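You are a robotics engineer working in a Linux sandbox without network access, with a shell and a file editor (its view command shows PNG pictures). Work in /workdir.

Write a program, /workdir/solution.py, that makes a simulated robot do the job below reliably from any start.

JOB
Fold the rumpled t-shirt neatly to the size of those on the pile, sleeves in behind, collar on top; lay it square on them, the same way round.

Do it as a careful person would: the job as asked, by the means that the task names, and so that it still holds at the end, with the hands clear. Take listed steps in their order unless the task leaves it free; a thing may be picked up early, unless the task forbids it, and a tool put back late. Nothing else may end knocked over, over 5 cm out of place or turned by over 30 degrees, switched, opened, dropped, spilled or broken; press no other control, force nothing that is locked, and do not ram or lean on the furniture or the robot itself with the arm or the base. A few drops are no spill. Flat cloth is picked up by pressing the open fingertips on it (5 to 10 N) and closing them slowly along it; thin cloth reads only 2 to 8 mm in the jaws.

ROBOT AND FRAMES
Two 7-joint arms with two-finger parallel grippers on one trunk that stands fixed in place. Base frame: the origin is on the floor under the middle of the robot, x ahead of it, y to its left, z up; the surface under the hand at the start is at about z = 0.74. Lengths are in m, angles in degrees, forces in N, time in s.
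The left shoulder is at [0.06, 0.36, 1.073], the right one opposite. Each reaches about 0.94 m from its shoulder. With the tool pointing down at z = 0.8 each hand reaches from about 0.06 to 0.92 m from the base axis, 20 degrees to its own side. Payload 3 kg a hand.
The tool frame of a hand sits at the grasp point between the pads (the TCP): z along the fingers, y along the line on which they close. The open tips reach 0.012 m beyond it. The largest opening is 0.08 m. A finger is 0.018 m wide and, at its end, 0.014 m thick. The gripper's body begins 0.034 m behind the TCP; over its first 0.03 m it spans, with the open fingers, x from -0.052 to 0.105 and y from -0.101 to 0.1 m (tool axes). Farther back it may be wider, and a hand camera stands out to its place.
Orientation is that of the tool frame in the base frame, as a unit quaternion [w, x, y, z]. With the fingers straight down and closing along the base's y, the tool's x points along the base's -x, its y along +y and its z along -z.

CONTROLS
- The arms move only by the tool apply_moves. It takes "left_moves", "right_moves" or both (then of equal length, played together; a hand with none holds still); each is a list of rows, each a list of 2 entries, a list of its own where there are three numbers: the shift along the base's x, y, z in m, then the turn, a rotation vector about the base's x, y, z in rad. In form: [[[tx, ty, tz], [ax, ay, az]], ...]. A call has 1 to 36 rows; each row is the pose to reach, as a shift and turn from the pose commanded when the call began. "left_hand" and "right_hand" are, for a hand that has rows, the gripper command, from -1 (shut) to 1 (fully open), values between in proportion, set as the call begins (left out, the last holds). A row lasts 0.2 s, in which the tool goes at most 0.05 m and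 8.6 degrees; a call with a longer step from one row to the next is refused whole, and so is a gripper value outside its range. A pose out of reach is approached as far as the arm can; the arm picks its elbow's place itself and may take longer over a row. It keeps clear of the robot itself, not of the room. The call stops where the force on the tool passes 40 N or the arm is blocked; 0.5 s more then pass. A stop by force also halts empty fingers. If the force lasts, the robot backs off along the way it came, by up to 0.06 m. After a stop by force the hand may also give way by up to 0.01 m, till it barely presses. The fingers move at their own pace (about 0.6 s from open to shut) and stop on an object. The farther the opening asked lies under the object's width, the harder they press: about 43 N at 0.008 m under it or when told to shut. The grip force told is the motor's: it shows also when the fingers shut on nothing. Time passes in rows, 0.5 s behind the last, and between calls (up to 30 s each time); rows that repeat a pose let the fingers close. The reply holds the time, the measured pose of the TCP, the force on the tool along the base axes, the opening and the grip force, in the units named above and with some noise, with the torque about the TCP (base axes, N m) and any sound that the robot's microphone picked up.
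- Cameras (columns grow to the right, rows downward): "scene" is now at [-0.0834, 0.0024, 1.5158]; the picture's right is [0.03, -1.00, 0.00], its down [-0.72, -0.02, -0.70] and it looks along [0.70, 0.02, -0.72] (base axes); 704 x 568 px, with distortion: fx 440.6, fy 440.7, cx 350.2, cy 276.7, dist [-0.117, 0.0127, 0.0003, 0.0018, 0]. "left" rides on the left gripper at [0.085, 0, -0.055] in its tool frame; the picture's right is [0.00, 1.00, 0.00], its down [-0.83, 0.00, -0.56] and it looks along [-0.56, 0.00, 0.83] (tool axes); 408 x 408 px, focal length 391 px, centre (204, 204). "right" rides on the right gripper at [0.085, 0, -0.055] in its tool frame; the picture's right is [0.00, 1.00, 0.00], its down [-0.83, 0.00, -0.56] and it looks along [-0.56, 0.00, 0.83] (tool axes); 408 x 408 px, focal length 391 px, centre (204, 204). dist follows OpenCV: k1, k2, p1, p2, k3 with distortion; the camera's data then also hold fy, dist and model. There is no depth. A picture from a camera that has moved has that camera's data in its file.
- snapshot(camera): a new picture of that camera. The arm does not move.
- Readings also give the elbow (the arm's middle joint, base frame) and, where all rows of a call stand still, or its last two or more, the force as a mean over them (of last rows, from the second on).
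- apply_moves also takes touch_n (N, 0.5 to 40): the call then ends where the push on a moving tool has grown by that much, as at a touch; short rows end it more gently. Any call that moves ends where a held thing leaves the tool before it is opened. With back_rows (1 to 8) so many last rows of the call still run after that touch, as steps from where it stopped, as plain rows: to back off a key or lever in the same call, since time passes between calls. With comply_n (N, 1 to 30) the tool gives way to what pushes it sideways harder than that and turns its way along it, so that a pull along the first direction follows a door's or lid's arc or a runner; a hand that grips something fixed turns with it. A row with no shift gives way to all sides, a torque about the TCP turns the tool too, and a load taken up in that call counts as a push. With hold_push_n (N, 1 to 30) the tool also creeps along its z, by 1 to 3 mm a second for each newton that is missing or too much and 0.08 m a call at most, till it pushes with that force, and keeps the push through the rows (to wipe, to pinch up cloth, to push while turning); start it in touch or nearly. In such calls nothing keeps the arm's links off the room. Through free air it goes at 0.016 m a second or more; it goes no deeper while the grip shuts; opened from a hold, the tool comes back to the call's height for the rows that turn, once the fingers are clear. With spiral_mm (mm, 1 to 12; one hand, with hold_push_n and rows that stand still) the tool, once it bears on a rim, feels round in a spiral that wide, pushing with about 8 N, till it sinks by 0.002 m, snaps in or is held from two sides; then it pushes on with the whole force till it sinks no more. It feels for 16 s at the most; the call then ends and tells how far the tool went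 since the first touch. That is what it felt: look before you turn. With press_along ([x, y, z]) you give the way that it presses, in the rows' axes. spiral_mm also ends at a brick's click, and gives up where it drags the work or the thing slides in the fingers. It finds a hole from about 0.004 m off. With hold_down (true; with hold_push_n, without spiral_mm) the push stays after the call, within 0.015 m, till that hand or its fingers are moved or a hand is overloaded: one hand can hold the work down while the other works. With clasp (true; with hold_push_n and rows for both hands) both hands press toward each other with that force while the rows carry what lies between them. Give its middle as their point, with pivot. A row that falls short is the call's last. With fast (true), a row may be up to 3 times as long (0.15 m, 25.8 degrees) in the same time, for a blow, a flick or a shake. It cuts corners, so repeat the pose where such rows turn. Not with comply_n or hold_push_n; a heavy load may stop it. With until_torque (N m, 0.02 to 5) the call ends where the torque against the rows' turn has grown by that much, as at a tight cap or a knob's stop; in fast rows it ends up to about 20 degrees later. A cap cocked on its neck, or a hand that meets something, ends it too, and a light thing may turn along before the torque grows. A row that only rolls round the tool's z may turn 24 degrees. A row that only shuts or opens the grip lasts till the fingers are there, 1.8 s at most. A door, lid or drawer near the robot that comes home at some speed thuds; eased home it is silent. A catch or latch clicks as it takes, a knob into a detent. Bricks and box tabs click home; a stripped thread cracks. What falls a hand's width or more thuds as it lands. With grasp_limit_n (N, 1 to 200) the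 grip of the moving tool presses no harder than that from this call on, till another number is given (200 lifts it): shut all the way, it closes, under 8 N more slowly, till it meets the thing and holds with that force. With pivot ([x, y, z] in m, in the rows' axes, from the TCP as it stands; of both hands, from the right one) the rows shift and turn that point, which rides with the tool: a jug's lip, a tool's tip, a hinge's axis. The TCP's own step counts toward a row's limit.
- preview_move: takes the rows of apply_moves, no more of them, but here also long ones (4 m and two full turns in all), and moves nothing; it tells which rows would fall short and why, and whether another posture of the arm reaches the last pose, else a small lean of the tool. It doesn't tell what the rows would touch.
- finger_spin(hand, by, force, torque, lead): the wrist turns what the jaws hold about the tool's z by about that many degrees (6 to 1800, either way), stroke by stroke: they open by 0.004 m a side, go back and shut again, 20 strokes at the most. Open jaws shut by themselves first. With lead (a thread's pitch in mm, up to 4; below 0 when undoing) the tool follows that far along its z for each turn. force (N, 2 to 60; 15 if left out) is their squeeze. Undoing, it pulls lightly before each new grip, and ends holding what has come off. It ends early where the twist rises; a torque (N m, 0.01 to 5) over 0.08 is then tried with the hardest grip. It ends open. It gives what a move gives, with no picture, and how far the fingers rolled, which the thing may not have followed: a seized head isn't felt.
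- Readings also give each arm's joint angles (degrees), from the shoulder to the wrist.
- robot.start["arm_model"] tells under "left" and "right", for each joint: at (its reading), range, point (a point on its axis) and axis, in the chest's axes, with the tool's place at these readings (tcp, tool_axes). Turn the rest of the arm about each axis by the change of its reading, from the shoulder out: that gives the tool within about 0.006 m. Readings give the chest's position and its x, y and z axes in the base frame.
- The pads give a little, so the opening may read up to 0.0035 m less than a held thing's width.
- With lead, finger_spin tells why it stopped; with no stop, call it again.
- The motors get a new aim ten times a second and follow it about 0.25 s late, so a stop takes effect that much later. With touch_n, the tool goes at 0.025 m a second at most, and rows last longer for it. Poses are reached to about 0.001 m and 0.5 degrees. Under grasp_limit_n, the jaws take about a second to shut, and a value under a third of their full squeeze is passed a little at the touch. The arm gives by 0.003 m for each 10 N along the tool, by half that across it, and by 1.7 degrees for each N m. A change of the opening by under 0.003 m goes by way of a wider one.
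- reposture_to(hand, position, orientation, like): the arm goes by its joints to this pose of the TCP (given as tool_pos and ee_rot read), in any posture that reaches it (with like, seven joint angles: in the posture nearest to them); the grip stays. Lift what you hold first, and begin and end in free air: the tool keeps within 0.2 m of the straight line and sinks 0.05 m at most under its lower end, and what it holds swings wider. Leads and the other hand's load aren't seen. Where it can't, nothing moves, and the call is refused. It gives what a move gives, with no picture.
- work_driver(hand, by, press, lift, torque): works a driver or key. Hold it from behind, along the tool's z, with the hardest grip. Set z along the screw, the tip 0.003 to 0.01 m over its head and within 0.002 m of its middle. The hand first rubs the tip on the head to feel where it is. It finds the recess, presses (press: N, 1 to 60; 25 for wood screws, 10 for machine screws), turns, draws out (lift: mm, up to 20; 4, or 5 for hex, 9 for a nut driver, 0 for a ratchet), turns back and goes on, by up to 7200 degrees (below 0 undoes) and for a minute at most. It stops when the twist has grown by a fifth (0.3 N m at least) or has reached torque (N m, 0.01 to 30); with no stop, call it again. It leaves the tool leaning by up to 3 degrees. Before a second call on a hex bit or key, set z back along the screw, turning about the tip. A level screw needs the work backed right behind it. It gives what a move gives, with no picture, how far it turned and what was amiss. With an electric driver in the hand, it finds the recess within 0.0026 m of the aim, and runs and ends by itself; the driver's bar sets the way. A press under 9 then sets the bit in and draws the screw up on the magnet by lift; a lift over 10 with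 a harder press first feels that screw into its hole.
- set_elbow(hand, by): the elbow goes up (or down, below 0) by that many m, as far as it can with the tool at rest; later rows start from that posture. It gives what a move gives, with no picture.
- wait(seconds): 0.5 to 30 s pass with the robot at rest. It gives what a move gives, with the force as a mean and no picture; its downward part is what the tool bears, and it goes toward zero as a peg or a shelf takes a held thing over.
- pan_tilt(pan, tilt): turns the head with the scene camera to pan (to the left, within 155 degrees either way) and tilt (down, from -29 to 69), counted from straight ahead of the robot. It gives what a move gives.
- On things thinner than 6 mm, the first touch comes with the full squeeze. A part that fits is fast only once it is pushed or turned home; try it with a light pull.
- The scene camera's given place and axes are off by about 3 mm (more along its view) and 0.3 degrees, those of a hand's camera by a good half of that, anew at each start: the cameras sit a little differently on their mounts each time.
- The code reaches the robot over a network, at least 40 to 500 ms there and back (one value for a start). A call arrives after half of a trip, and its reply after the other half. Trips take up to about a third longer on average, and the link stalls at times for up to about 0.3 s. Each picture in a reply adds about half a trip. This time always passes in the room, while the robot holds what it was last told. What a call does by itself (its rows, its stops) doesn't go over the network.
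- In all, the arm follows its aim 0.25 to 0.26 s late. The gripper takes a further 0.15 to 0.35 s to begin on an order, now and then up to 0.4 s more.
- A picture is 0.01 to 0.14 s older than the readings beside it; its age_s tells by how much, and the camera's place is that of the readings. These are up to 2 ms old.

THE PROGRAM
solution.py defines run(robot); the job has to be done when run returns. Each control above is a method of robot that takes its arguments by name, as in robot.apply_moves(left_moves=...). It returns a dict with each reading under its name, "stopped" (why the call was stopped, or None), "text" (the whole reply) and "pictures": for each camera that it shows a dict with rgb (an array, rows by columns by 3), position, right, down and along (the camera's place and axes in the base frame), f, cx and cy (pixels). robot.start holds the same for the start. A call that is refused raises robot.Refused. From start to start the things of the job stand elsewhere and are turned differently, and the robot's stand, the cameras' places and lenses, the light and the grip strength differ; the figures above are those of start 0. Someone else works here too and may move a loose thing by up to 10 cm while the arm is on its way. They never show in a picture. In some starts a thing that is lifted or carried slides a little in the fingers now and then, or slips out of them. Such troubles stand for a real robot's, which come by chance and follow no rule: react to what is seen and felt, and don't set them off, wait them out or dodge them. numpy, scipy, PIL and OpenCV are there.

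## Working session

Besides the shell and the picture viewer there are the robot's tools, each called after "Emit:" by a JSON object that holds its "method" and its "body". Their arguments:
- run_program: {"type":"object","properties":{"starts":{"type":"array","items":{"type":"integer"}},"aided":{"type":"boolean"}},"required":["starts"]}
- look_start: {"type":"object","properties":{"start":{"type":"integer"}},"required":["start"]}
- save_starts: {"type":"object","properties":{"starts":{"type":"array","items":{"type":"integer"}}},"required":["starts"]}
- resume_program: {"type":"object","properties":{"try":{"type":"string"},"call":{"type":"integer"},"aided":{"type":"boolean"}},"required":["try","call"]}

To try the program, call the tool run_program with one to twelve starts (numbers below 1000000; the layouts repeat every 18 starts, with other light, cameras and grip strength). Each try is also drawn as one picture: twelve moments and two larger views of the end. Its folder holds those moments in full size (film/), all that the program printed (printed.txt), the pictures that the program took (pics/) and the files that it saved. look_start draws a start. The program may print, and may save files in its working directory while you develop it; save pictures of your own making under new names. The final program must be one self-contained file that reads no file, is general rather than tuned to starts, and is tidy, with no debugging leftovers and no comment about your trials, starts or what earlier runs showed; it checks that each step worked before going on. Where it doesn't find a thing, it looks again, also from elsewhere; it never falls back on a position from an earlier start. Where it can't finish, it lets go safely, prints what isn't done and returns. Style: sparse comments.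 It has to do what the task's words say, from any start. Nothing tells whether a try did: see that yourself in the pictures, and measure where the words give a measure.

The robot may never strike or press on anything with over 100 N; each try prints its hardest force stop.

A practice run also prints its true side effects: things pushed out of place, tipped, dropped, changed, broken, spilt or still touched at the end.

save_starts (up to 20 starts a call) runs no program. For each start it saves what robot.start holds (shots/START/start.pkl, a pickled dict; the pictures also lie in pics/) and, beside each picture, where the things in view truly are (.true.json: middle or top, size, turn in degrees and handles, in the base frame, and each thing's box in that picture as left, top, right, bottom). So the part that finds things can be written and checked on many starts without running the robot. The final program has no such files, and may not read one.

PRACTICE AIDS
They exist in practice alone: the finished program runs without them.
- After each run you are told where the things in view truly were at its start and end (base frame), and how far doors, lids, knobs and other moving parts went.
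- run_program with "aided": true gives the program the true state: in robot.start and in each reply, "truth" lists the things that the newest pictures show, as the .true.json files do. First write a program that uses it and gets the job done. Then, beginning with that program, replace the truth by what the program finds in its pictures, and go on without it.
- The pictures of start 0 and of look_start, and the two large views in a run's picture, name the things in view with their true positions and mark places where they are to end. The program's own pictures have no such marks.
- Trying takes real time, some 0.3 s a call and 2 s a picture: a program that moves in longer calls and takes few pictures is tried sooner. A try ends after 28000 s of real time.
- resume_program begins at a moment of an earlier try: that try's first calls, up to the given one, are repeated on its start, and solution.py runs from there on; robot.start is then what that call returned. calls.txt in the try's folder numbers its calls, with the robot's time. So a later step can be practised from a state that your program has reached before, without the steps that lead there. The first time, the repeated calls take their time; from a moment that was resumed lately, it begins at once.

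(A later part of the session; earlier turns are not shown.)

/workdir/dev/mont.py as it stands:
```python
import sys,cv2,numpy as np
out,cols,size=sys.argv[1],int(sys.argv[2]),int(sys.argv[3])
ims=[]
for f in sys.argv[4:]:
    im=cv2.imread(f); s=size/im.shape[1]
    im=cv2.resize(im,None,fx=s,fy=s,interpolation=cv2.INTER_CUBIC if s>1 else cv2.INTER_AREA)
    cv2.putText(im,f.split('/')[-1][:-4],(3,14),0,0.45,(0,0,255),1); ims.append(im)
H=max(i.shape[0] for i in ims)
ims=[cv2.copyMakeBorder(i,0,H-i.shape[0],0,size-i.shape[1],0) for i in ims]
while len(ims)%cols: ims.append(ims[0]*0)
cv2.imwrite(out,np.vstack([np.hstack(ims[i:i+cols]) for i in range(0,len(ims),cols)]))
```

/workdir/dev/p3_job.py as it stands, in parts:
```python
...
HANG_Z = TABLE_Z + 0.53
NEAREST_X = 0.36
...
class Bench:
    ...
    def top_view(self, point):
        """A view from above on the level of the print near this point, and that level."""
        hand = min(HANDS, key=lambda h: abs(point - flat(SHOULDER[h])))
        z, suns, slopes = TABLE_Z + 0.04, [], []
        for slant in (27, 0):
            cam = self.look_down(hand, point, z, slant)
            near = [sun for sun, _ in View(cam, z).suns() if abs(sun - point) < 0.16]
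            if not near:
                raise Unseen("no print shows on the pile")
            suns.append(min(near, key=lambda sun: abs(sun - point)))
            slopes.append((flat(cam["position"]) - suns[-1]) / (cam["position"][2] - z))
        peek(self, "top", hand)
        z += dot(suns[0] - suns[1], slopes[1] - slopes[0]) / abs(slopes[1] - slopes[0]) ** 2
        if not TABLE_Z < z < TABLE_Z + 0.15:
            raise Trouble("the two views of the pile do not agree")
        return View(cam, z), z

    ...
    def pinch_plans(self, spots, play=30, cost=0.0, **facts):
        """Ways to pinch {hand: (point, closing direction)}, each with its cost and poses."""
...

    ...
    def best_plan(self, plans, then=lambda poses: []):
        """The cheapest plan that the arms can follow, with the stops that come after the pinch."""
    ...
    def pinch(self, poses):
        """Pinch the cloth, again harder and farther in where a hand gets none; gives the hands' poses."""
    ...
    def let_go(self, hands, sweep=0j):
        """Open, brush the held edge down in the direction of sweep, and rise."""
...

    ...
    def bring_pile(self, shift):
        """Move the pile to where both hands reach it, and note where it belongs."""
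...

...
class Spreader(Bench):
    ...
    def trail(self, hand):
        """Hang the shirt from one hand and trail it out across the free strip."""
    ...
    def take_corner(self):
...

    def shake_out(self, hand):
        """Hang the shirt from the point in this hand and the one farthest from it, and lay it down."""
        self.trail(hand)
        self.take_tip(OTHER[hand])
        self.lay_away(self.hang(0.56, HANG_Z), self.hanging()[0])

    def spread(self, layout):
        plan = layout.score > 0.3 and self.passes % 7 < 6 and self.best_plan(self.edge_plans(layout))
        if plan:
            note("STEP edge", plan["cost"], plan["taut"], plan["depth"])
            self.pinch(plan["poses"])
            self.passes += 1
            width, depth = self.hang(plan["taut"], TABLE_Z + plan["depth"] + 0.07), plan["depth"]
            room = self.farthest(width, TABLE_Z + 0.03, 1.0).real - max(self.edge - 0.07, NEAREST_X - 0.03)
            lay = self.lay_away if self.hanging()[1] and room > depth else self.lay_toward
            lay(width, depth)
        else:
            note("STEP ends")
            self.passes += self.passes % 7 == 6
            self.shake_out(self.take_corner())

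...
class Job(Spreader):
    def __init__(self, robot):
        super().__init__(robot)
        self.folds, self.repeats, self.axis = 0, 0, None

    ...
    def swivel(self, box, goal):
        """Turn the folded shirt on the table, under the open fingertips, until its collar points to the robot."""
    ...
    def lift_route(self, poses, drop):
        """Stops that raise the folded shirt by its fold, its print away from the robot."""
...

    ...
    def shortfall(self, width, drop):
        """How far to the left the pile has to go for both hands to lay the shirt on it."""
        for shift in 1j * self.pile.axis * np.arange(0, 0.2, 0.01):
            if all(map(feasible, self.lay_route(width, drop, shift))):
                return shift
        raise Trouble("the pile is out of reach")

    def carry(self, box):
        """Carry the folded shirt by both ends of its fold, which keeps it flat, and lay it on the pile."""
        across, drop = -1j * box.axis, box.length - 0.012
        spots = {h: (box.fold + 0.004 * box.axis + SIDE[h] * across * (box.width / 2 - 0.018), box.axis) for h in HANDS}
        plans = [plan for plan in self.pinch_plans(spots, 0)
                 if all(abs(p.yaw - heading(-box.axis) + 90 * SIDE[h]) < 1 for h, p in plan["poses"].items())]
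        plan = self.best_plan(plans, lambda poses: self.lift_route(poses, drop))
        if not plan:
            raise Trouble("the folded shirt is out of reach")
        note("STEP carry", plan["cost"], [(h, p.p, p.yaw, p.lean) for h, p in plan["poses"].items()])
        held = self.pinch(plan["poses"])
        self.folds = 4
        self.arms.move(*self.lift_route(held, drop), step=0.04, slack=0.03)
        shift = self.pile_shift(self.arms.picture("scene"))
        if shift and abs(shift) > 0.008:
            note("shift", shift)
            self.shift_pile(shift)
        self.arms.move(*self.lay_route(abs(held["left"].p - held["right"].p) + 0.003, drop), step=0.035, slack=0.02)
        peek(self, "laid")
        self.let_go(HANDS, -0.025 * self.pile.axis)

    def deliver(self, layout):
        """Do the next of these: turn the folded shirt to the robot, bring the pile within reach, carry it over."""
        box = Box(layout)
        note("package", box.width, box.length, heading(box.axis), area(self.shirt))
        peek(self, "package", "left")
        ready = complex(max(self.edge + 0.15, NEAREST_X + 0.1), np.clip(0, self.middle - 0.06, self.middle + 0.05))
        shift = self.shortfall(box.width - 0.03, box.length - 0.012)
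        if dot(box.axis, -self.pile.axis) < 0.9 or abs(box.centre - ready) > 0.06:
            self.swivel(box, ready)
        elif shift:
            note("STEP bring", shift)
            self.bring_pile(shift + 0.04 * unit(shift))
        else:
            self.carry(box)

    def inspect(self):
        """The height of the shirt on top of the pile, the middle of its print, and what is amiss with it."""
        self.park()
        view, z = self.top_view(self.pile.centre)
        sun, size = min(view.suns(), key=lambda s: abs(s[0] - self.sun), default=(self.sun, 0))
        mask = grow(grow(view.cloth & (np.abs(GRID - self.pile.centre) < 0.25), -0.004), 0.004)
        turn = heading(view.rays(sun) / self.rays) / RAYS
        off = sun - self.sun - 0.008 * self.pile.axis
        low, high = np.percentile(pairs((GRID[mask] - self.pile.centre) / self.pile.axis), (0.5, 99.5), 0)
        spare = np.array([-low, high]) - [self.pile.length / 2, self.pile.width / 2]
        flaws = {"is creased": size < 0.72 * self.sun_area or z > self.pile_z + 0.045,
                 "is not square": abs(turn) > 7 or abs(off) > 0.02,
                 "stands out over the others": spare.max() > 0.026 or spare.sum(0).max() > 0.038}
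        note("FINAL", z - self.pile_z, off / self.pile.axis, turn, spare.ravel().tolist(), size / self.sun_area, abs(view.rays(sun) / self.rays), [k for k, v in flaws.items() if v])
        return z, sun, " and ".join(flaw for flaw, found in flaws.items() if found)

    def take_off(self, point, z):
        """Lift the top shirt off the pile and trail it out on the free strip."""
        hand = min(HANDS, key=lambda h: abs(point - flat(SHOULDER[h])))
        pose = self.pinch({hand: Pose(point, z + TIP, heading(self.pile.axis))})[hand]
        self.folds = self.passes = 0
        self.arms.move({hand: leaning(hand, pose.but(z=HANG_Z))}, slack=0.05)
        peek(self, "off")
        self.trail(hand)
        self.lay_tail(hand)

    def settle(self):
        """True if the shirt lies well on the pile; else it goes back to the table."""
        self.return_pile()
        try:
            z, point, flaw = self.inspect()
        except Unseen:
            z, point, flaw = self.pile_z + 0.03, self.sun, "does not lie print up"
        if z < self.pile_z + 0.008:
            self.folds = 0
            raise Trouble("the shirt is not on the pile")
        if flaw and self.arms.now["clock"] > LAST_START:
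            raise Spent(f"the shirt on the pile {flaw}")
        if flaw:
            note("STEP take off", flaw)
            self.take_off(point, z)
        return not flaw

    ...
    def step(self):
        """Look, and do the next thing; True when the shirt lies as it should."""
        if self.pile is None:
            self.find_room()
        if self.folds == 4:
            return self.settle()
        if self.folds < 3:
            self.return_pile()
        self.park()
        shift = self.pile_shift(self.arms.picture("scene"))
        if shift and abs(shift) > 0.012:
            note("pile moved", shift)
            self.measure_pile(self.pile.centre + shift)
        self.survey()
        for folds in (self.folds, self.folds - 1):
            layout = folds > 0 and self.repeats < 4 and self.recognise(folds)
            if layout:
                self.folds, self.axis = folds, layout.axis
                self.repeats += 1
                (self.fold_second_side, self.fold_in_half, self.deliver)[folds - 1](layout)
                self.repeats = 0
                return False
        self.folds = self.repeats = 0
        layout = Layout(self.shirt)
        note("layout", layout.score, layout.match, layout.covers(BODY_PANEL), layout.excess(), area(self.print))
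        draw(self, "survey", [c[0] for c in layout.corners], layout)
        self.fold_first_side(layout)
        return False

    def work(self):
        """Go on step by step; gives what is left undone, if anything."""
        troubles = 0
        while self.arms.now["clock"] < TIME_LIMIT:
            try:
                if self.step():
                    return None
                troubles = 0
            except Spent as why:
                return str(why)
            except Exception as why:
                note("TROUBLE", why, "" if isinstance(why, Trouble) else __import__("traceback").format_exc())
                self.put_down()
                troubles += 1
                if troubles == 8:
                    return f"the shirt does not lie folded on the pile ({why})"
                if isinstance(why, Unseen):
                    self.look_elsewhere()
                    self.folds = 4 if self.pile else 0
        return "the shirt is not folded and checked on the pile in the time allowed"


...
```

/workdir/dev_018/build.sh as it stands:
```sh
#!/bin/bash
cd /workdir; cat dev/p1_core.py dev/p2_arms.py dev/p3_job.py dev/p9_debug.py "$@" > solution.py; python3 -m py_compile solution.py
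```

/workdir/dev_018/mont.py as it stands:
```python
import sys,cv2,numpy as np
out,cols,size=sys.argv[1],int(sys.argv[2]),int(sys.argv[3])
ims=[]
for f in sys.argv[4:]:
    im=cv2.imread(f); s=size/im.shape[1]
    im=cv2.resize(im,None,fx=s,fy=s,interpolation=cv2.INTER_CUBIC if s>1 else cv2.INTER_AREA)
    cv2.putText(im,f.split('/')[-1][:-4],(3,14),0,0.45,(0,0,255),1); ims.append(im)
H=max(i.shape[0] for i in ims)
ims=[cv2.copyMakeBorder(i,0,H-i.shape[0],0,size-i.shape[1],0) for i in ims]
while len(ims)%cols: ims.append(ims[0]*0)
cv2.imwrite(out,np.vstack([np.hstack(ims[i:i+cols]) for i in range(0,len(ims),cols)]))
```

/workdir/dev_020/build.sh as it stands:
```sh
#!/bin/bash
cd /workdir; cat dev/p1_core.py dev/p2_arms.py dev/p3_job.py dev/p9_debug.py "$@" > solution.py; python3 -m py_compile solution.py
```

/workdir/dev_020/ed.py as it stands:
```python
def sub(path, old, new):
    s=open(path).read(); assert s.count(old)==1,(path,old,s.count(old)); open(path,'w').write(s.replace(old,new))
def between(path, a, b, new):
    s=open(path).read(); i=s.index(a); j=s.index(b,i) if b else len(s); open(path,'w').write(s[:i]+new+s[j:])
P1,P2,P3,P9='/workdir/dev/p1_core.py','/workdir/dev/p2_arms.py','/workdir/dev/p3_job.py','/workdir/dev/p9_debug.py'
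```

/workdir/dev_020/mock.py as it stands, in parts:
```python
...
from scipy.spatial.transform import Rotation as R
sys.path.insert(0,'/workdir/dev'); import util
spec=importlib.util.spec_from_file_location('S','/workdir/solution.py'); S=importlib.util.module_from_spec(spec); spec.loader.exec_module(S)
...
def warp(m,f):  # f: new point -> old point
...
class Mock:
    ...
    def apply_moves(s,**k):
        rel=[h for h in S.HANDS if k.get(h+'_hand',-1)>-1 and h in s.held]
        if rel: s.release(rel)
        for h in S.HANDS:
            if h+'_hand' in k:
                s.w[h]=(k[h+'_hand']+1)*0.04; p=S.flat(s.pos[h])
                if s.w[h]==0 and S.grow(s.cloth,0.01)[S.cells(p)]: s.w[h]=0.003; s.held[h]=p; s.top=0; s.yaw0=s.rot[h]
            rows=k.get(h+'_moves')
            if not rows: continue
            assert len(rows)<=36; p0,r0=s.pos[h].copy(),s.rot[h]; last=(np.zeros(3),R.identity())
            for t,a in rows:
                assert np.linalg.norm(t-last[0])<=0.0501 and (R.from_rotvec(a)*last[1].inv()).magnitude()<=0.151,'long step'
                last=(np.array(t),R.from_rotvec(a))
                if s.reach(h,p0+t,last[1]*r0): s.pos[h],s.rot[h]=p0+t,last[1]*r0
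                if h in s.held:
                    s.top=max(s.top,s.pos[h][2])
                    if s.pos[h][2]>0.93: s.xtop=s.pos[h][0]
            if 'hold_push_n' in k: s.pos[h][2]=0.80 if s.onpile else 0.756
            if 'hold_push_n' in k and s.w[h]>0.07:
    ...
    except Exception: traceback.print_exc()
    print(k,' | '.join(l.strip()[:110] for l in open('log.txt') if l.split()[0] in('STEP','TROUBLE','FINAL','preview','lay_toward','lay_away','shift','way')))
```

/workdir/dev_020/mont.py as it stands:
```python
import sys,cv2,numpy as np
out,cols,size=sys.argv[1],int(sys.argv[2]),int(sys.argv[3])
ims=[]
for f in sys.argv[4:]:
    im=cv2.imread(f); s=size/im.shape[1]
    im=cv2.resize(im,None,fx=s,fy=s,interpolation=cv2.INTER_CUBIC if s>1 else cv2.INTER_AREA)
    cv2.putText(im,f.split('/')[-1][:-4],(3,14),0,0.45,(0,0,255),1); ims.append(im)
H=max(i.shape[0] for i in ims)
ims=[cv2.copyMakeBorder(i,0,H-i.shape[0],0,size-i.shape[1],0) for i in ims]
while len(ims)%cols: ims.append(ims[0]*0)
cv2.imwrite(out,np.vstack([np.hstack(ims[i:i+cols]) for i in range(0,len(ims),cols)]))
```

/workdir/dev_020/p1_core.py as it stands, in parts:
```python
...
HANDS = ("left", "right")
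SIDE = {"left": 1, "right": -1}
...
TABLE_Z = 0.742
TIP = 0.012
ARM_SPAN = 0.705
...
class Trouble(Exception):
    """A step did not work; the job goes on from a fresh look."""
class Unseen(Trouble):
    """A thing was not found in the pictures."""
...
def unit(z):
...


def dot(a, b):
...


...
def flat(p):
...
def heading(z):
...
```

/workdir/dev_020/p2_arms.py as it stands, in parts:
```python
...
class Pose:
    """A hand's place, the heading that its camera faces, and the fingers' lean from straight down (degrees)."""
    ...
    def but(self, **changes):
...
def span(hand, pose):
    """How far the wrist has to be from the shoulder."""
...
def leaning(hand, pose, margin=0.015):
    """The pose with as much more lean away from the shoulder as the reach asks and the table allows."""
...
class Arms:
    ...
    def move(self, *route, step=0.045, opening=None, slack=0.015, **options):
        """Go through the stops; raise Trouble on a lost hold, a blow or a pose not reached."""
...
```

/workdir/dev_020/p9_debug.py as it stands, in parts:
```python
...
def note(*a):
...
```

```bash
cd /workdir; cat > /tmp/e3.py <<'E'
import sys; sys.path.insert(0,'/workdir/dev')
from ed import *
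between(P3,'    def take_off(self','    def settle(self','''    def take_off(self, point, z):
        """Lift the top shirt off the pile and lay it on the free strip."""
        poses = {hand: Pose(point, z + TIP, -90 * SIDE[hand]) for hand in HANDS}
        hand = "left" if span("left", poses["left"]) < ARM_SPAN - 0.03 else "right"
        held, spot = self.pinch({hand: poses[hand]})[hand], complex(self.edge + 0.18, self.middle)
        self.folds = self.passes = 0
        route = [held.but(z=HANG_Z), held.but(p=spot + 0.08j, z=HANG_Z - 0.08), held.but(p=spot + 0.08j, z=TABLE_Z + 0.3),
                 held.but(p=spot - 0.1j, z=TABLE_Z + 0.07)]
        self.arms.move(*[{hand: leaning(hand, pose)} for pose in route], slack=0.05)
        self.let_go([hand])

''')
sub(P3,'raise Trouble("the two views of the pile do not agree")','raise Unseen("the two views of the pile do not agree")')
sub(P3,'''    def shake_out(self, hand):
        """Hang the shirt from the point in this hand and the one farthest from it, and lay it down."""
        self.trail(hand)
''','''    def shake_out(self):
        """Hang the shirt from a corner and from the point farthest from it, and lay it down."""
        hand = self.take_corner()
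        self.trail(hand)
''')
sub(P3,'self.shake_out(self.take_corner())','self.shake_out()')
E
python3 /tmp/e3.py; dev/build.sh; python3 - <<'E'
import re
s=open('/workdir/dev/mock.py').read()
s=s.replace("""            if 'hold_push_n' in k: s.pos[h][2]""","""            d=s.pos[h][1]-s.pile.imag
            if 'touch_n' in k and s.pos[h][2]<0.77 and abs(s.pos[h][1]-p0[1])>0.02 and s.w[h]>0.07:
                sh=complex(0,s.pos[h][1]+0.103*np.sign(s.pos[h][1]-p0[1])-s.pile.imag); s.pile+=sh
                s.pilem,s.pilesun=(warp(x,lambda z:z-sh) for x in (s.pilem,s.pilesun))
                if s.onpile: s.cloth,s.up,s.down=(warp(x,lambda z:z-sh) for x in (s.cloth,s.up,s.down))
            if 'hold_push_n' in k: s.pos[h][2]""").replace("'shift','way')","'shift','pushed')")
open('/workdir/dev/mock.py','w').write(s)
E
time python3 dev/mock.py 1 11 9 0 17 2>&1 | cut -c1-1500
```

```text
Not done: the shirt does not lie folded on the pile (the shirt is not on the pile).
11 STEP edge 1.419 0.309 0.45 | lay_away (0.818-0.106j) 0.45 | STEP crease 0.025 | lay_toward (0.428-0.106j) (0.884-0.106j) 0.336 | STEP turn 1 0.031 [[left,(0.683+0.082j),-89.738,0j],[right,(0.758-0.211j),90.262,(-0+0j)]] | STEP turn 2 2.335 [[left,(0.441+0.09j),0.376,(7+0.046j)],[right,(0.598+0.092j),180.376,(-14-0.092j)]] | STEP swivel -90.299 [[right,(0.521-0.225j),90.225]] | STEP bring 0.14j | pushed 0.18j 0.18 | TROUBLE the folded shirt is out of reach | TROUBLE the folded shirt is out of reach | TROUBLE the folded shirt is out of reach | TROUBLE the folded shirt is out of reach | STEP ends | lay_away (0.848-0.106j) 0.45 | pushed (-0-0.174j) 0.174 | STEP ends | lay_away (0.848-0.106j) 0.45 | STEP ends | lay_away (0.848-0.106j) 0.45 | STEP ends | lay_away (0.848-0.106j) 0.45 | STEP ends | lay_away (0.848-0.106j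) 0.45 | STEP ends | lay_away (0.848-0.106j) 0.45 | TROUBLE the shirt was not found | FINAL 0.0 (-0.008+0.006j) -0.011 [-0.0,-0.006,-0.0,0.006] 1.005 1.011 [] | TROUBLE the shirt is not on the pile | TROUBLE the shirt was not found | FINAL 0.0 (-0.008+0.006j) -0.011 [-0.0,-0.006,-0.0,0.006] 1.005 1.011 [] | TROUBLE the shirt is not on the pile | TROUBLE the shirt was not found | FINAL 0.0 (-0.008+0.006j) -0.011 [-0.0,-0.006,-0.0,0.006] 1.005 1.011 [] | TROUBLE the shirt is not on the pile | TROUBLE the shirt was not found | FINAL 0.0 (-0.008+0.006j) -0.011 [-0.0,-0.006,-0.0,0.006] 1.005 1.011 [] | TROUBLE the shirt is not on the pile
Not done: the shirt does not lie folded on the pile (the shirt is not on the pile).
9 STEP edge 1.24 0.306 0.45 | lay_away (0.848-0.004j) 0.45 | STEP crease 0.025 | lay_toward (0.478-0.004j) (0.935-0.004j) 0.337 | STEP turn 1 0.266 [[left,(0.733+0.184j),-89.666,0j],[right,(0.809-0.109j),90.334,(-0.041+7j)]] | STEP turn 2 2.759 [[left,(0.65+0.192j),-179.567,(-14-0.106j)],[right,(0.489+0.192j),0.433,(7+0.053j)]] | STEP swivel -90.637 [[right,(0.572-0.123j),90.58]] | STEP bring 0.1j | pushed 0.14j 0.14 | TROUBLE the folded shirt is out of reach | TROUBLE the folded shirt is out of reach | TROUBLE the folded shirt is out of reach | TROUBLE the folded shirt is out of reach | STEP ends | lay_away (0.868-0.004j) 0.45 | pushed -0.132j 0.132 | STEP ends | lay_away (0.868-0.004j) 0.45 | STEP ends | lay_away (0.868-0.004j) 0.45 | STEP ends | lay_away (0.868-0.004j) 0.45 | STEP ends | lay_away (0.868-0.004j) 0.45 | STEP ends | lay_away (0.868-0.004j) 0.45 | STEP ends | lay_away (0.868-0.004j) 0.45 | TROUBLE the shirt was not found | FINAL -0.001 (-0.008+0.006j) -0.06 [-0.0,-0.006,-0.0,0.006] 1.003 1.015 [] | TROUBLE the shirt is not on the pile | TROUBLE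 the shirt was not found | FINAL -0.001 (-0.008+0.006j) -0.06 [-0.0,-0.006,-0.0,0.006] 1.003 1.015 [] | TROUBLE the shirt is not on the pile | TROUBLE the shirt was not found | FINAL -0.001 (-0.008+0.006j) -0.06 [-0.0,-0.006,-0.0,0.006] 1.003 1.015 [] | TROUBLE the shirt is not on the pile | TROUBLE the shirt was not found | FINAL -0.001 (-0.008+0.006j) -0.06 [-0.0,-0.006,-0.0,0.006] 1.003 1.015 [] | TROUBLE the shirt is
The shirt lies folded on the pile.
0 STEP edge 1.245 0.306 0.45 | lay_away (0.838+0.046j) 0.45 | STEP crease 0.025 | lay_toward (0.428+0.046j) (0.885+0.046j) 0.337 | STEP turn 1 0.033 [[left,(0.683+0.235j),-89.675,0j],[right,(0.76-0.058j),90.325,(-0+0j)]] | STEP turn 2 2.356 [[left,(0.6+0.244j),0.414,(-19.999-0.144j)],[right,(0.441+0.242j),0.414,(7+0.051j)]] | STEP swivel -90.333 [[right,(0.522-0.073j),90.277]] | STEP carry 0.7 [[left,(0.659+0.078j),-90.226,(-0.028-7j)],[right,(0.658-0.08j),89.774,(0.055+14j)]] | FINAL 0.014 (0.019-0.003j) -1.287 [-0.004,-0.004,0.012,0.004] 1.003 1.025 []
Not done: the shirt does not lie folded on the pile (the cloth is not where it was seen).
17 STEP edge 1.446 0.307 0.45 | lay_toward (0.37+0.344j) (0.77+0.344j) 0.45 | STEP crease 0.151 | lay_toward (0.37+0.344j) (0.816+0.344j) 0.336 | STEP turn 1 0.022 [[left,(0.691+0.458j),-89.984,0j],[right,(0.627+0.155j),90.016,(-0+0j)]] | STEP turn 2 10.134 [[left,(0.462+0.153j),-0.114,0j]] | STEP swivel 89.606 [[left,(0.463+0.465j),-89.679]] | STEP carry 0.7 [[left,(0.608+0.36j),-90.699,(-0.085-6.999j)],[right,(0.607+0.205j),89.301,(0.171+13.999j)]] | FINAL 0.013 (0.016+0.015j) -0.207 [-0.004,-0.002,0.01,0.004] 1.014 0.937 [is not square] | STEP take off is not square | STEP ends | TROUBLE the cloth is not where it was seen | STEP ends | TROUBLE the cloth is not where it was seen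 | STEP ends | TROUBLE the cloth is not where it was seen | STEP ends | TROUBLE the cloth is not where it was seen | STEP ends | TROUBLE the cloth is not where it was seen | STEP ends | TROUBLE the cloth is not where it was seen | STEP ends | TROUBLE the cloth is not where it was seen | STEP ends | TROUBLE the cloth is not where it was seen
real	3m46.435s
user	3m28.105s
sys	0m11.472s
```

```bash
cd /workdir; cat > /tmp/e4.py <<'E'
import sys; sys.path.insert(0,'/workdir/dev')
from ed import *
sub(P3,'''        ready = complex(max(self.edge + 0.15, NEAREST_X + 0.1), np.clip(0, self.middle - 0.06, self.middle + 0.05))
        shift = self.shortfall(box.width - 0.03, box.length - 0.012)
''','''        shift = self.shortfall(box.width - 0.03, box.length - 0.012)
        ready = complex(max(self.edge + 0.15, NEAREST_X + 0.1),
                        max(min(0, self.middle + 0.05), (self.pile.centre + shift).imag + 0.325))
''')
sub(P3,'self.bring_pile(shift + 0.04 * unit(shift))','self.bring_pile(shift)')
sub(P3,'''                return shift
        raise Trouble("the pile is out of reach")''','''                return shift + 0.03 * unit(shift)
        raise Trouble("the pile is out of reach")''')
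sub(P3,"abs(box.centre - ready) > 0.06:","abs(box.centre - ready) > (0.02 if self.repeats > 1 else 0.06):")
E
python3 /tmp/e4.py; dev/build.sh; time python3 dev/mock.py 1 11 9 2>&1 | cut -c1-900
```

```text
The shirt lies folded on the pile.
11 STEP edge 1.419 0.309 0.45 | lay_away (0.818-0.106j) 0.45 | STEP crease 0.025 | lay_toward (0.428-0.106j) (0.884-0.106j) 0.336 | STEP turn 1 0.031 [[left,(0.683+0.082j),-89.738,0j],[right,(0.758-0.211j),90.262,(-0+0j)]] | STEP turn 2 2.335 [[left,(0.441+0.09j),0.376,(7+0.046j)],[right,(0.598+0.092j),180.376,(-14-0.092j)]] | STEP swivel -90.299 [[right,(0.521-0.225j),90.225]] | STEP bring 0.17j | pushed 0.17j 0.17 | STEP carry 0.7 [[left,(0.658+0.094j),-90.244,(-0.03-7j)],[right,(0.658-0.062j),89.756,(0.06+14j)]] | pushed -0.164j 0.164 | FINAL 0.015 (0.019+0.003j) -1.339 [-0.004,-0.008,0.012,0.01] 0.99 0.961 []
The shirt lies folded on the pile.
9 STEP edge 1.24 0.306 0.45 | lay_away (0.848-0.004j) 0.45 | STEP crease 0.025 | lay_toward (0.478-0.004j) (0.935-0.004j) 0.337 | STEP turn 1 0.266 [[left,(0.733+0.184j),-89.666,0j],[right,(0.809-0.109j),90.334,(-0.041+7j)]] | STEP turn 2 2.759 [[left,(0.65+0.192j),-179.567,(-14-0.106j)],[right,(0.489+0.192j),0.433,(7+0.053j)]] | STEP swivel -90.637 [[right,(0.572-0.123j),90.58]] | STEP bring 0.13j | pushed 0.13j 0.13 | STEP carry 0.7 [[left,(0.71+0.155j),-90.232,(-0.028-7j)],[right,(0.709-0.003j),89.768,(0.057+14j)]] | pushed -0.122j 0.122 | FINAL 0.013 (0.019+0.003j) -0.363 [-0.004,-0.008,0.014,0.01] 0.997 1.001 []
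real	0m55.865s
user	0m54.389s
sys	0m2.703s
```

```bash
cd /workdir; cat > /tmp/e5.py <<'E'
import sys; sys.path.insert(0,'/workdir/dev')
from ed import *
between(P3,'    def carry(self','        note("STEP carry"','''    def carry_plan(self, box, drop):
        """The plan to take the folded shirt by both ends of its fold, which keeps it flat."""
        across = -1j * box.axis
        spots = {h: (box.fold + 0.004 * box.axis + SIDE[h] * across * (box.width / 2 - 0.018), box.axis) for h in HANDS}
        plans = [plan for plan in self.pinch_plans(spots, 0)
                 if all(abs(p.yaw - heading(-box.axis) + 90 * SIDE[h]) < 1 for h, p in plan["poses"].items())]
        return self.best_plan(plans, lambda poses: self.lift_route(poses, drop))

    def carry(self, plan, drop):
''')
between(P3,'        shift = self.shortfall(box.width','    def inspect(self','''        drop, turned = box.length - 0.012, dot(box.axis, -self.pile.axis) > 0.9
        shift = self.shortfall(box.width - 0.03, drop)
        plan = turned and not shift and self.carry_plan(box, drop)
        if plan:
            self.carry(plan, drop)
        elif turned and shift:
            note("STEP bring", shift)
            self.bring_pile(shift)
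        else:
            y = max(min(0, self.middle + 0.05), (self.pile.centre + shift).imag + 0.325)
            self.swivel(box, complex(max(self.edge + 0.15, NEAREST_X + 0.1), y))

''')
sub(P3,'self.folds, self.repeats, self.axis = 0, 0, None','self.folds, self.steps, self.axis = 0, 0, None')
sub(P3,'''self.repeats < 4 and''','''self.steps < 9 and''')
sub(P3,'''                self.folds, self.axis = folds, layout.axis
                self.repeats += 1
''','''                self.folds, self.steps, self.axis = folds, self.steps + 1, layout.axis
''')
sub(P3,'''                self.repeats = 0
''','')
sub(P3,'self.folds = self.repeats = 0','self.folds = self.steps = 0')
sub(P3,'troubles == 8','troubles == 12')
E
python3 /tmp/e5.py; dev/build.sh; time python3 dev/mock.py 1 11 3 2>&1 | cut -c1-900
```

```text
The shirt lies folded on the pile.
11 STEP edge 1.419 0.309 0.45 | lay_away (0.818-0.106j) 0.45 | STEP crease 0.025 | lay_toward (0.428-0.106j) (0.884-0.106j) 0.336 | STEP turn 1 0.031 [[left,(0.683+0.082j),-89.738,0j],[right,(0.758-0.211j),90.262,(-0+0j)]] | STEP turn 2 2.335 [[left,(0.441+0.09j),0.376,(7+0.046j)],[right,(0.598+0.092j),180.376,(-14-0.092j)]] | STEP swivel -90.299 [[right,(0.521-0.225j),90.225]] | STEP bring 0.17j | pushed 0.17j 0.17 | STEP carry 0.7 [[left,(0.658+0.094j),-90.244,(-0.03-7j)],[right,(0.658-0.062j),89.756,(0.06+14j)]] | pushed -0.164j 0.164 | FINAL 0.015 (0.019+0.003j) -1.339 [-0.004,-0.008,0.012,0.01] 0.99 0.961 []
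The shirt lies folded on the pile.
3 STEP edge 1.434 0.308 0.45 | lay_away (0.8+0.146j) 0.45 | STEP crease 0.024 | lay_toward (0.41+0.146j) (0.867+0.146j) 0.337 | STEP turn 1 0.268 [[left,(0.664+0.335j),-89.771,0j],[right,(0.743+0.042j),90.229,(-0.028+7j)]] | STEP turn 2 2.425 [[left,(0.583+0.343j),0.353,(-20-0.123j)],[right,(0.424+0.343j),0.353,(7+0.043j)]] | STEP swivel -90.399 [[right,(0.503+0.026j),90.342]] | STEP carry 0.7 [[left,(0.608+0.174j),-89.993,(0.001-7j)],[right,(0.608+0.016j),90.007,(-0.002+14j)]] | FINAL 0.015 (0.018-0.004j) -0.518 [-0.004,-0.002,0.01,0.004] 0.994 0.977 []
real	1m1.415s
user	0m57.687s
sys	0m3.033s
```

Emit:
{"method": "run_program", "body": {"starts": [102,103,104,107,108,109,110,113,116,117,119,137]}}

```text
start 102: the program ran to its end; ended at 438 s after 220 calls; force stops 0; side effects: none; picture: runs/023_start102/film.png
truly, at the start (base frame, m): teal t-shirt middle [0.535, -0.031, 0.762]; folded teal t-shirt middle [0.565, -0.329, 0.771], turned -89.0 degrees; folded teal t-shirt middle [0.575, -0.325, 0.75], turned -91.0 degrees; capacitor block middle [0.58, -0.541, 0.766], turned -90.0 degrees; switch block middle [0.675, 0.405, 0.749], turned -90.0 degrees; power resistor block middle [0.515, -0.541, 0.762], turned -90.0 degrees; diode block middle [0.645, -0.541, 0.76], turned 90.0 degrees; saddle clip middle [0.735, 0.405, 0.749], turned -90.0 degrees; yellow lamp block middle [0.71, -0.541, 0.763], turned -90.0 degrees; toggle block middle [0.58, -0.593, 0.765], turned 90.0 degrees; dimmer block middle [0.645, -0.593, 0.764], turned -90.0 degrees; diode block middle [0.515, -0.593, 0.76], turned -90.0 degrees; power resistor block middle [0.775, -0.541, 0.762], turned -90.0 degrees; buggy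 motor middle [0.805, 0.432, 0.747], turned -180.0 degrees; buzzer block middle [0.71, -0.593, 0.762], turned -90.0 degrees
truly, at the end (base frame, m): teal t-shirt middle [0.554, -0.326, 0.797]; folded teal t-shirt middle [0.565, -0.329, 0.771], turned -89.0 degrees; folded teal t-shirt middle [0.575, -0.325, 0.75], turned -91.0 degrees; switch block middle [0.675, 0.405, 0.749], turned -90.0 degrees; saddle clip middle [0.735, 0.405, 0.749], turned -90.0 degrees
The shirt lies folded on the pile.

start 103: the program ran to its end; ended at 276 s after 172 calls; force stops 0; side effects: none; picture: runs/023_start103/film.png
truly, at the start (base frame, m): teal t-shirt middle [0.582, -0.068, 0.762]; folded teal t-shirt middle [0.515, -0.379, 0.771], turned -89.0 degrees; folded teal t-shirt middle [0.525, -0.375, 0.75], turned -91.0 degrees; switch block middle [0.625, 0.355, 0.749], turned -90.0 degrees; saddle clip middle [0.685, 0.355, 0.749], turned -90.0 degrees; power resistor block middle [0.465, -0.591, 0.762], turned -90.0 degrees; capacitor block middle [0.53, -0.591, 0.766], turned -90.0 degrees; buggy motor middle [0.755, 0.382, 0.747], turned -180.0 degrees; diode block middle [0.595, -0.591, 0.76], turned 90.0 degrees; pusher propeller middle [0.835, 0.34, 0.746], turned -90.0 degrees
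truly, at the end (base frame, m): teal t-shirt middle [0.517, -0.376, 0.796]; folded teal t-shirt middle [0.515, -0.38, 0.771], turned -89.0 degrees; folded teal t-shirt middle [0.525, -0.375, 0.75], turned -91.0 degrees; switch block middle [0.625, 0.355, 0.749], turned -90.0 degrees; saddle clip middle [0.685, 0.355, 0.749], turned -90.0 degrees
The shirt lies folded on the pile.

start 104: the program ran to its end; ended at 345 s after 194 calls; force stops 1, the hardest at 40 N; side effects: none; picture: runs/023_start104/film.png
truly, at the start (base frame, m): teal t-shirt middle [0.554, -0.025, 0.762]; folded teal t-shirt middle [0.515, -0.279, 0.771], turned -89.0 degrees; folded teal t-shirt middle [0.525, -0.275, 0.75], turned -91.0 degrees; power resistor block middle [0.465, -0.491, 0.762], turned -90.0 degrees; capacitor block middle [0.53, -0.491, 0.766], turned -90.0 degrees; diode block middle [0.595, -0.491, 0.76], turned 90.0 degrees; yellow lamp block middle [0.66, -0.491, 0.763], turned -90.0 degrees; diode block middle [0.465, -0.543, 0.76], turned -90.0 degrees; toggle block middle [0.53, -0.543, 0.765], turned 90.0 degrees; dimmer block middle [0.595, -0.543, 0.764], turned -90.0 degrees
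truly, at the end (base frame, m): teal t-shirt middle [0.51, -0.277, 0.795]; folded teal t-shirt middle [0.515, -0.28, 0.771], turned -89.0 degrees; folded teal t-shirt middle [0.525, -0.275, 0.75], turned -91.0 degrees; switch block middle [0.625, 0.455, 0.749], turned -90.0 degrees; saddle clip middle [0.685, 0.455, 0.749], turned -90.0 degrees
The shirt lies folded on the pile.

start 107: the program ran to its end; ended at 305 s after 169 calls; force stops 0; side effects: none; picture: runs/023_start107/film.png
truly, at the start (base frame, m): teal t-shirt middle [0.583, 0.263, 0.762]; folded teal t-shirt middle [0.565, -0.03, 0.771], turned -89.0 degrees; folded teal t-shirt middle [0.575, -0.026, 0.75], turned -91.0 degrees; yellow lamp block middle [0.71, -0.241, 0.763], turned -90.0 degrees; diode block middle [0.645, -0.241, 0.76], turned 90.0 degrees; capacitor block middle [0.58, -0.241, 0.766], turned -90.0 degrees; power resistor block middle [0.775, -0.241, 0.762], turned -90.0 degrees; dimmer block middle [0.645, -0.293, 0.764], turned -90.0 degrees; buzzer block middle [0.71, -0.293, 0.762], turned -90.0 degrees; power resistor block middle [0.515, -0.241, 0.762], turned -90.0 degrees; bulb block middle [0.775, -0.293, 0.766], turned 90.0 degrees; toggle block middle [0.58, -0.293, 0.765], turned 90.0 degrees; diode block middle [0.515, -0.293, 0.76], turned -90.0 degrees; switch block middle [0.675, 0.705, 0.749], turned -90.0 degrees
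truly, at the end (base frame, m): teal t-shirt middle [0.558, -0.019, 0.794]; folded teal t-shirt middle [0.565, -0.03, 0.771], turned -89.0 degrees; folded teal t-shirt middle [0.575, -0.026, 0.75], turned -91.0 degrees; switch block middle [0.675, 0.705, 0.749], turned -90.0 degrees; saddle clip middle [0.735, 0.705, 0.749], turned -90.0 degrees
The shirt lies folded on the pile.

start 108: the program ran to its end; ended at 240 s after 149 calls; force stops 0; side effects: none; picture: runs/023_start108/film.png
truly, at the start (base frame, m): teal t-shirt middle [0.662, -0.037, 0.762]; folded teal t-shirt middle [0.615, -0.329, 0.771], turned -89.0 degrees; folded teal t-shirt middle [0.625, -0.325, 0.75], turned -91.0 degrees; power resistor block middle [0.565, -0.541, 0.762], turned -90.0 degrees; capacitor block middle [0.63, -0.541, 0.766], turned -90.0 degrees; switch block middle [0.725, 0.405, 0.749], turned -90.0 degrees; diode block middle [0.565, -0.593, 0.76], turned -90.0 degrees; diode block middle [0.695, -0.541, 0.76], turned 90.0 degrees; saddle clip middle [0.785, 0.405, 0.749], turned -90.0 degrees; toggle block middle [0.63, -0.593, 0.765], turned 90.0 degrees
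truly, at the end (base frame, m): teal t-shirt middle [0.609, -0.331, 0.797]; folded teal t-shirt middle [0.615, -0.329, 0.771], turned -89.0 degrees; folded teal t-shirt middle [0.625, -0.325, 0.75], turned -91.0 degrees; switch block middle [0.725, 0.405, 0.749], turned -90.0 degrees; saddle clip middle [0.785, 0.405, 0.749], turned -90.0 degrees
The shirt lies folded on the pile.

start 109: the program ran to its end; ended at 1706 s after 914 calls; force stops 0; side effects: none; picture: runs/023_start109/film.png
truly, at the start (base frame, m): teal t-shirt middle [0.593, -0.026, 0.762]; folded teal t-shirt middle [0.515, -0.33, 0.771], turned -89.0 degrees; folded teal t-shirt middle [0.525, -0.326, 0.75], turned -91.0 degrees; capacitor block middle [0.53, -0.541, 0.766], turned -90.0 degrees; diode block middle [0.595, -0.541, 0.76], turned 90.0 degrees; yellow lamp block middle [0.66, -0.541, 0.763], turned -90.0 degrees; power resistor block middle [0.465, -0.541, 0.762], turned -90.0 degrees; switch block middle [0.625, 0.405, 0.749], turned -90.0 degrees; power resistor block middle [0.725, -0.541, 0.762], turned -90.0 degrees; saddle clip middle [0.685, 0.405, 0.749], turned -90.0 degrees; dimmer block middle [0.595, -0.593, 0.764], turned -90.0 degrees; toggle block middle [0.53, -0.593, 0.765], turned 90.0 degrees; buzzer block middle [0.66, -0.593, 0.762], turned -90.0 degrees; diode block middle [0.465, -0.593, 0.76], turned -90.0 degrees; bulb block middle [0.725, -0.593, 0.766], turned 90.0 degrees; buggy motor middle [0.755, 0.432, 0.747], turned 180.0 degrees
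truly, at the end (base frame, m): teal t-shirt middle [0.525, -0.339, 0.792]; folded teal t-shirt middle [0.515, -0.33, 0.771], turned -89.0 degrees; folded teal t-shirt middle [0.525, -0.326, 0.75], turned -91.0 degrees; switch block middle [0.625, 0.405, 0.749], turned -90.0 degrees; saddle clip middle [0.685, 0.405, 0.749], turned -90.0 degrees
Not done: the shirt on the pile stands out over the others.

start 110: the program ran to its end; ended at 234 s after 147 calls; force stops 0; side effects: none; picture: runs/023_start110/film.png
truly, at the start (base frame, m): teal t-shirt middle [0.675, -0.026, 0.762]; folded teal t-shirt middle [0.615, -0.279, 0.771], turned -89.0 degrees; folded teal t-shirt middle [0.625, -0.275, 0.75], turned -91.0 degrees; switch block middle [0.725, 0.455, 0.749], turned -90.0 degrees; saddle clip middle [0.785, 0.455, 0.749], turned -90.0 degrees; power resistor block middle [0.565, -0.491, 0.762], turned -90.0 degrees; capacitor block middle [0.63, -0.491, 0.766], turned -90.0 degrees; diode block middle [0.565, -0.543, 0.76], turned -90.0 degrees; buggy motor middle [0.855, 0.482, 0.747], turned -180.0 degrees
truly, at the end (base frame, m): teal t-shirt middle [0.61, -0.283, 0.794]; folded teal t-shirt middle [0.615, -0.279, 0.771], turned -89.0 degrees; folded teal t-shirt middle [0.625, -0.275, 0.75], turned -91.0 degrees; switch block middle [0.725, 0.455, 0.749], turned -90.0 degrees; saddle clip middle [0.785, 0.455, 0.749], turned -90.0 degrees
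The shirt lies folded on the pile.

start 113: the program ran to its end; ended at 251 s after 149 calls; force stops 0; side effects: none; picture: runs/023_start113/film.png
truly, at the start (base frame, m): teal t-shirt middle [0.719, 0.063, 0.762]; folded teal t-shirt middle [0.665, -0.279, 0.771], turned -89.0 degrees; folded teal t-shirt middle [0.675, -0.275, 0.75], turned -91.0 degrees; power resistor block middle [0.615, -0.491, 0.762], turned -90.0 degrees
truly, at the end (base frame, m): teal t-shirt middle [0.658, -0.28, 0.795]; folded teal t-shirt middle [0.665, -0.279, 0.771], turned -89.0 degrees; folded teal t-shirt middle [0.675, -0.275, 0.75], turned -91.0 degrees; switch block middle [0.775, 0.455, 0.749], turned -90.0 degrees; saddle clip middle [0.835, 0.455, 0.749], turned -90.0 degrees
The shirt lies folded on the pile.

start 116: the program ran to its end; ended at 361 s after 219 calls; force stops 0; side effects: none; picture: runs/023_start116/film.png
truly, at the start (base frame, m): teal t-shirt middle [0.59, -0.116, 0.762]; folded teal t-shirt middle [0.515, -0.43, 0.771], turned -89.0 degrees; folded teal t-shirt middle [0.525, -0.426, 0.75], turned -91.0 degrees; power resistor block middle [0.465, -0.641, 0.762], turned -90.0 degrees; capacitor block middle [0.53, -0.641, 0.766], turned -90.0 degrees; saddle clip middle [0.685, 0.305, 0.749], turned -90.0 degrees; switch block middle [0.625, 0.305, 0.749], turned -90.0 degrees; diode block middle [0.595, -0.641, 0.76], turned 90.0 degrees; buggy motor middle [0.755, 0.332, 0.747], turned 180.0 degrees; pusher propeller middle [0.835, 0.29, 0.746], turned -90.0 degrees; diode block middle [0.465, -0.693, 0.76], turned -90.0 degrees
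truly, at the end (base frame, m): teal t-shirt middle [0.526, -0.423, 0.792]; folded teal t-shirt middle [0.515, -0.43, 0.771], turned -89.0 degrees; folded teal t-shirt middle [0.525, -0.426, 0.75], turned -91.0 degrees; switch block middle [0.625, 0.305, 0.749], turned -90.0 degrees; saddle clip middle [0.685, 0.305, 0.749], turned -90.0 degrees
The shirt lies folded on the pile.

start 117: the program ran to its end; ended at 842 s after 498 calls; force stops 0; side effects: none; picture: runs/023_start117/film.png
truly, at the start (base frame, m): teal t-shirt middle [0.693, -0.079, 0.762]; folded teal t-shirt middle [0.665, -0.379, 0.771], turned -89.0 degrees; folded teal t-shirt middle [0.675, -0.375, 0.75], turned -91.0 degrees; switch block middle [0.775, 0.355, 0.749], turned -90.0 degrees; power resistor block middle [0.615, -0.591, 0.762], turned -90.0 degrees; saddle clip middle [0.835, 0.355, 0.749], turned -90.0 degrees; capacitor block middle [0.68, -0.591, 0.766], turned -90.0 degrees
truly, at the end (base frame, m): teal t-shirt middle [0.667, -0.379, 0.795]; folded teal t-shirt middle [0.667, -0.377, 0.771], turned -82.0 degrees; folded teal t-shirt middle [0.679, -0.373, 0.75], turned -82.0 degrees; switch block middle [0.775, 0.355, 0.749], turned -90.0 degrees; saddle clip middle [0.835, 0.355, 0.749], turned -90.0 degrees
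The shirt lies folded on the pile.

start 119: the program ran to its end; ended at 337 s after 206 calls; force stops 1, the hardest at 40 N; side effects: none; picture: runs/023_start119/film.png
truly, at the start (base frame, m): teal t-shirt middle [0.64, -0.182, 0.762]; folded teal t-shirt middle [0.615, -0.48, 0.771], turned -89.0 degrees; folded teal t-shirt middle [0.625, -0.476, 0.75], turned -91.0 degrees; power resistor block middle [0.565, -0.691, 0.762], turned -90.0 degrees; switch block middle [0.725, 0.255, 0.749], turned -90.0 degrees; capacitor block middle [0.63, -0.691, 0.766], turned -90.0 degrees; diode block middle [0.695, -0.691, 0.76], turned 90.0 degrees; saddle clip middle [0.785, 0.255, 0.749], turned -90.0 degrees; diode block middle [0.565, -0.743, 0.76], turned -90.0 degrees; toggle block middle [0.63, -0.743, 0.765], turned 90.0 degrees
truly, at the end (base frame, m): teal t-shirt middle [0.611, -0.482, 0.792]; folded teal t-shirt middle [0.614, -0.48, 0.771], turned -90.0 degrees; folded teal t-shirt middle [0.623, -0.484, 0.75], turned -91.0 degrees; switch block middle [0.725, 0.255, 0.749], turned -90.0 degrees; saddle clip middle [0.785, 0.255, 0.749], turned -90.0 degrees
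The shirt lies folded on the pile.

start 137: the program ran to its end; ended at 1070 s after 513 calls; force stops 0; side effects: none; picture: runs/023_start137/film.png
truly, at the start (base frame, m): teal t-shirt middle [0.64, -0.182, 0.762]; switch block middle [0.725, 0.255, 0.749], turned -90.0 degrees; folded teal t-shirt middle [0.615, -0.48, 0.771], turned -89.0 degrees; saddle clip middle [0.785, 0.255, 0.749], turned -90.0 degrees; folded teal t-shirt middle [0.625, -0.476, 0.75], turned -91.0 degrees; buggy motor middle [0.855, 0.282, 0.747], turned 180.0 degrees
truly, at the end (base frame, m): teal t-shirt middle [0.613, -0.482, 0.793]; folded teal t-shirt middle [0.616, -0.477, 0.771], turned -84.0 degrees; folded teal t-shirt middle [0.629, -0.474, 0.75], turned -84.0 degrees; switch block middle [0.725, 0.255, 0.749], turned -90.0 degrees; saddle clip middle [0.785, 0.255, 0.749], turned -90.0 degrees
The shirt lies folded on the pile.
```

```bash
cd /workdir; cp -r dev dev_023; for d in runs/023_start*; do echo "== $d"; grep -hE "^FINAL|^TROUBLE|^REPINCH|^pushed|^package|^STEP (take|bring)" $d/log.txt | cut -c1-170; echo "steps: $(grep -hE '^STEP' $d/log.txt | awk '{printf "%s ", $2}')"; done; fs=""; for d in runs/023_start*; do f=$(ls $d/d*_top_*.png | sort -V | tail -1); cp $f /tmp/f_${d##*start}.png; fs="$fs /tmp/f_${d##*start}.png"; done; python3 dev/mont.py /tmp/m.png 4 400 $fs
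```

```text
== runs/023_start102
package 0.187 0.205 91.523 0.037
package 0.181 0.209 178.948 0.037
FINAL 0.035 (-0.006-0.013j) -4.305 [-0.003,0.003,-0.009,0.002] 0.819 0.82 []
steps: ends edge edge edge edge crease turn turn swivel carry 
== runs/023_start103
package 0.182 0.226 -89.702 0.038
package 0.188 0.221 -176.252 0.039
FINAL 0.032 (0.004-0.008j) -5.382 [-0.006,0.01,-0.003,0.021] 0.842 1.05 []
steps: ends edge edge crease turn turn swivel carry 
== runs/023_start104
TROUBLE the trailing tip is out of reach 
package 0.178 0.214 89.979 0.037
package 0.18 0.215 -179.504 0.038
FINAL 0.033 (0.009-0.002j) -2.367 [-0.005,0.003,-0.001,0.003] 0.875 1.058 []
steps: ends ends edge edge crease turn turn swivel carry 
== runs/023_start107
package 0.185 0.218 89.385 0.04
package 0.185 0.219 -178.802 0.04
FINAL 0.031 0.005j -1.933 [-0.002,0.004,-0.007,0.019] 0.842 0.997 []
steps: ends edge edge crease turn turn swivel carry 
== runs/023_start108
package 0.183 0.219 -91.113 0.04
package 0.186 0.216 -177.248 0.04
FINAL 0.032 (0.002-0.011j) -4.129 [-0.005,0.009,-0.01,0.003] 0.88 1.092 []
steps: ends edge crease turn turn swivel carry 
== runs/023_start109
package 0.189 0.218 -85.924 0.04
package 0.197 0.214 -176.93 0.041
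FINAL 0.026 (0.005-0.012j) -8.076 [-0.007,0.019,0.001,0.022] 0.883 1.114 [is not square,stands out over the others]
STEP take off is not square and stands out over the others
package 0.188 0.217 90.096 0.039
package 0.188 0.212 179.009 0.039
FINAL 0.022 (0.015-0.004j) -1.977 [-0.007,0.025,0.003,0.028] 0.883 1.116 [stands out over the others]
STEP take off stands out over the others
TROUBLE a move ended 0.184 m short (stopped in row 14 (left hand): the arm was blocked (arm near the other arm); the commanded pose is now the measured one) 
package 0.185 0.219 91.625 0.04
package 0.183 0.216 -179.419 0.04
FINAL 0.026 (0.006+0.006j) -3.315 [-0.005,0.017,0.0,0.023] 0.878 1.033 [stands out over the others]
STEP take off stands out over the others
package 0.185 0.22 -90.843 0.04
package 0.186 0.217 -176.595 0.04
FINAL 0.025 (0.012-0j) 0.345 [-0.007,0.032,0.008,0.012] 0.893 1.161 [stands out over the others]
steps: ends edge crease turn turn swivel carry take ends ends edge ends edge crease turn turn swivel carry take ends ends edge crease turn turn ends ends edge crease turn turn swivel carry take ends edge edge edge crease edge crease turn turn swivel carry 
== runs/023_start110
package 0.186 0.214 -92.716 0.039
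package 0.19 0.217 -176.533 0.04
FINAL 0.028 (0.002-0.001j) -0.813 [-0.001,0.023,-0.003,0.009] 0.867 1.059 []
steps: ends edge crease turn turn swivel carry 
== runs/023_start113
package 0.186 0.21 -89.994 0.038
package 0.185 0.214 -176.649 0.039
FINAL 0.032 (0.005-0.001j) -2.726 [-0.002,0.01,-0.005,0.002] 0.872 1.039 []
steps: ends edge crease turn turn swivel carry 
== runs/023_start116
TROUBLE the cloth slipped out of a hand 
package 0.186 0.219 89.476 0.04
package 0.185 0.218 178.552 0.04
FINAL 0.035 (0.011-0.002j) -5.969 [-0.01,0.018,0.007,0.019] 0.811 0.907 []
steps: ends ends edge edge edge crease turn turn swivel carry 
== runs/023_start117
REPINCH [left] [0.761]
TROUBLE the trailing tip is out of reach 
package 0.185 0.217 93.237 0.039
package 0.18 0.218 176.596 0.038
STEP bring (-0.003+0.12j)
pushed (-0.003+0.12j) 0.12
package 0.18 0.218 176.643 0.038
pushed (0.005-0.122j) 0.121
FINAL 0.024 (-0.003-0.002j) -12.016 [0.009,0.022,-0.006,0.018] 0.858 0.991 [is not square,stands out over the others]
STEP take off is not square and stands out over the others
package 0.185 0.214 -92.891 0.039
package 0.185 0.217 -175.105 0.039
STEP bring (-0.008+0.1j)
pushed (-0.008+0.1j) 0.101
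package 0.185 0.216 -175.39 0.039
pushed (0.02-0.102j) 0.104
FINAL 0.029 (0.012-0.003j) 3.571 [-0.008,0.012,0.004,0.009] 0.889 1.171 []
steps: ends ends edge crease turn turn swivel bring carry take ends edge ends edge edge crease edge crease turn turn swivel bring carry 
== runs/023_start119
package 0.188 0.217 -90.928 0.04
package 0.189 0.216 -177.598 0.04
STEP bring (-0.004+0.16j)
pushed (-0.004+0.16j) 0.16
package 0.189 0.216 -177.708 0.04
pushed (0.006-0.158j) 0.16
FINAL 0.026 (0.001-0.008j) -4.516 [0.001,0.019,-0.002,0.007] 0.875 1.102 []
steps: ends edge edge crease turn turn swivel bring carry 
== runs/023_start137
package 0.188 0.211 -88.677 0.039
package 0.188 0.217 -179.152 0.039
STEP bring (-0.002+0.16j)
pushed (-0.002+0.16j) 0.16
package 0.188 0.217 -179.161 0.039
pushed (0.002-0.164j) 0.164
FINAL 0.024 (0.01+0.008j) -5.986 [-0.002,0.036,-0.002,0.012] 0.863 1.077 [stands out over the others]
STEP take off stands out over the others
TROUBLE the cloth slipped out of a hand 
package 0.177 0.215 -90.527 0.037
package 0.178 0.217 -174.558 0.037
STEP bring (-0.011+0.15j)
pushed (-0.011+0.15j) 0.15
package 0.178 0.217 -174.301 0.037
pushed (0.024-0.153j) 0.155
FINAL 0.029 (0.002-0.009j) -1.3 [-0.007,0.016,0.003,0.005] 0.855 1.023 []
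steps: ends edge edge crease turn turn swivel bring carry take ends edge ends edge ends ends edge crease turn turn swivel bring carry 
```

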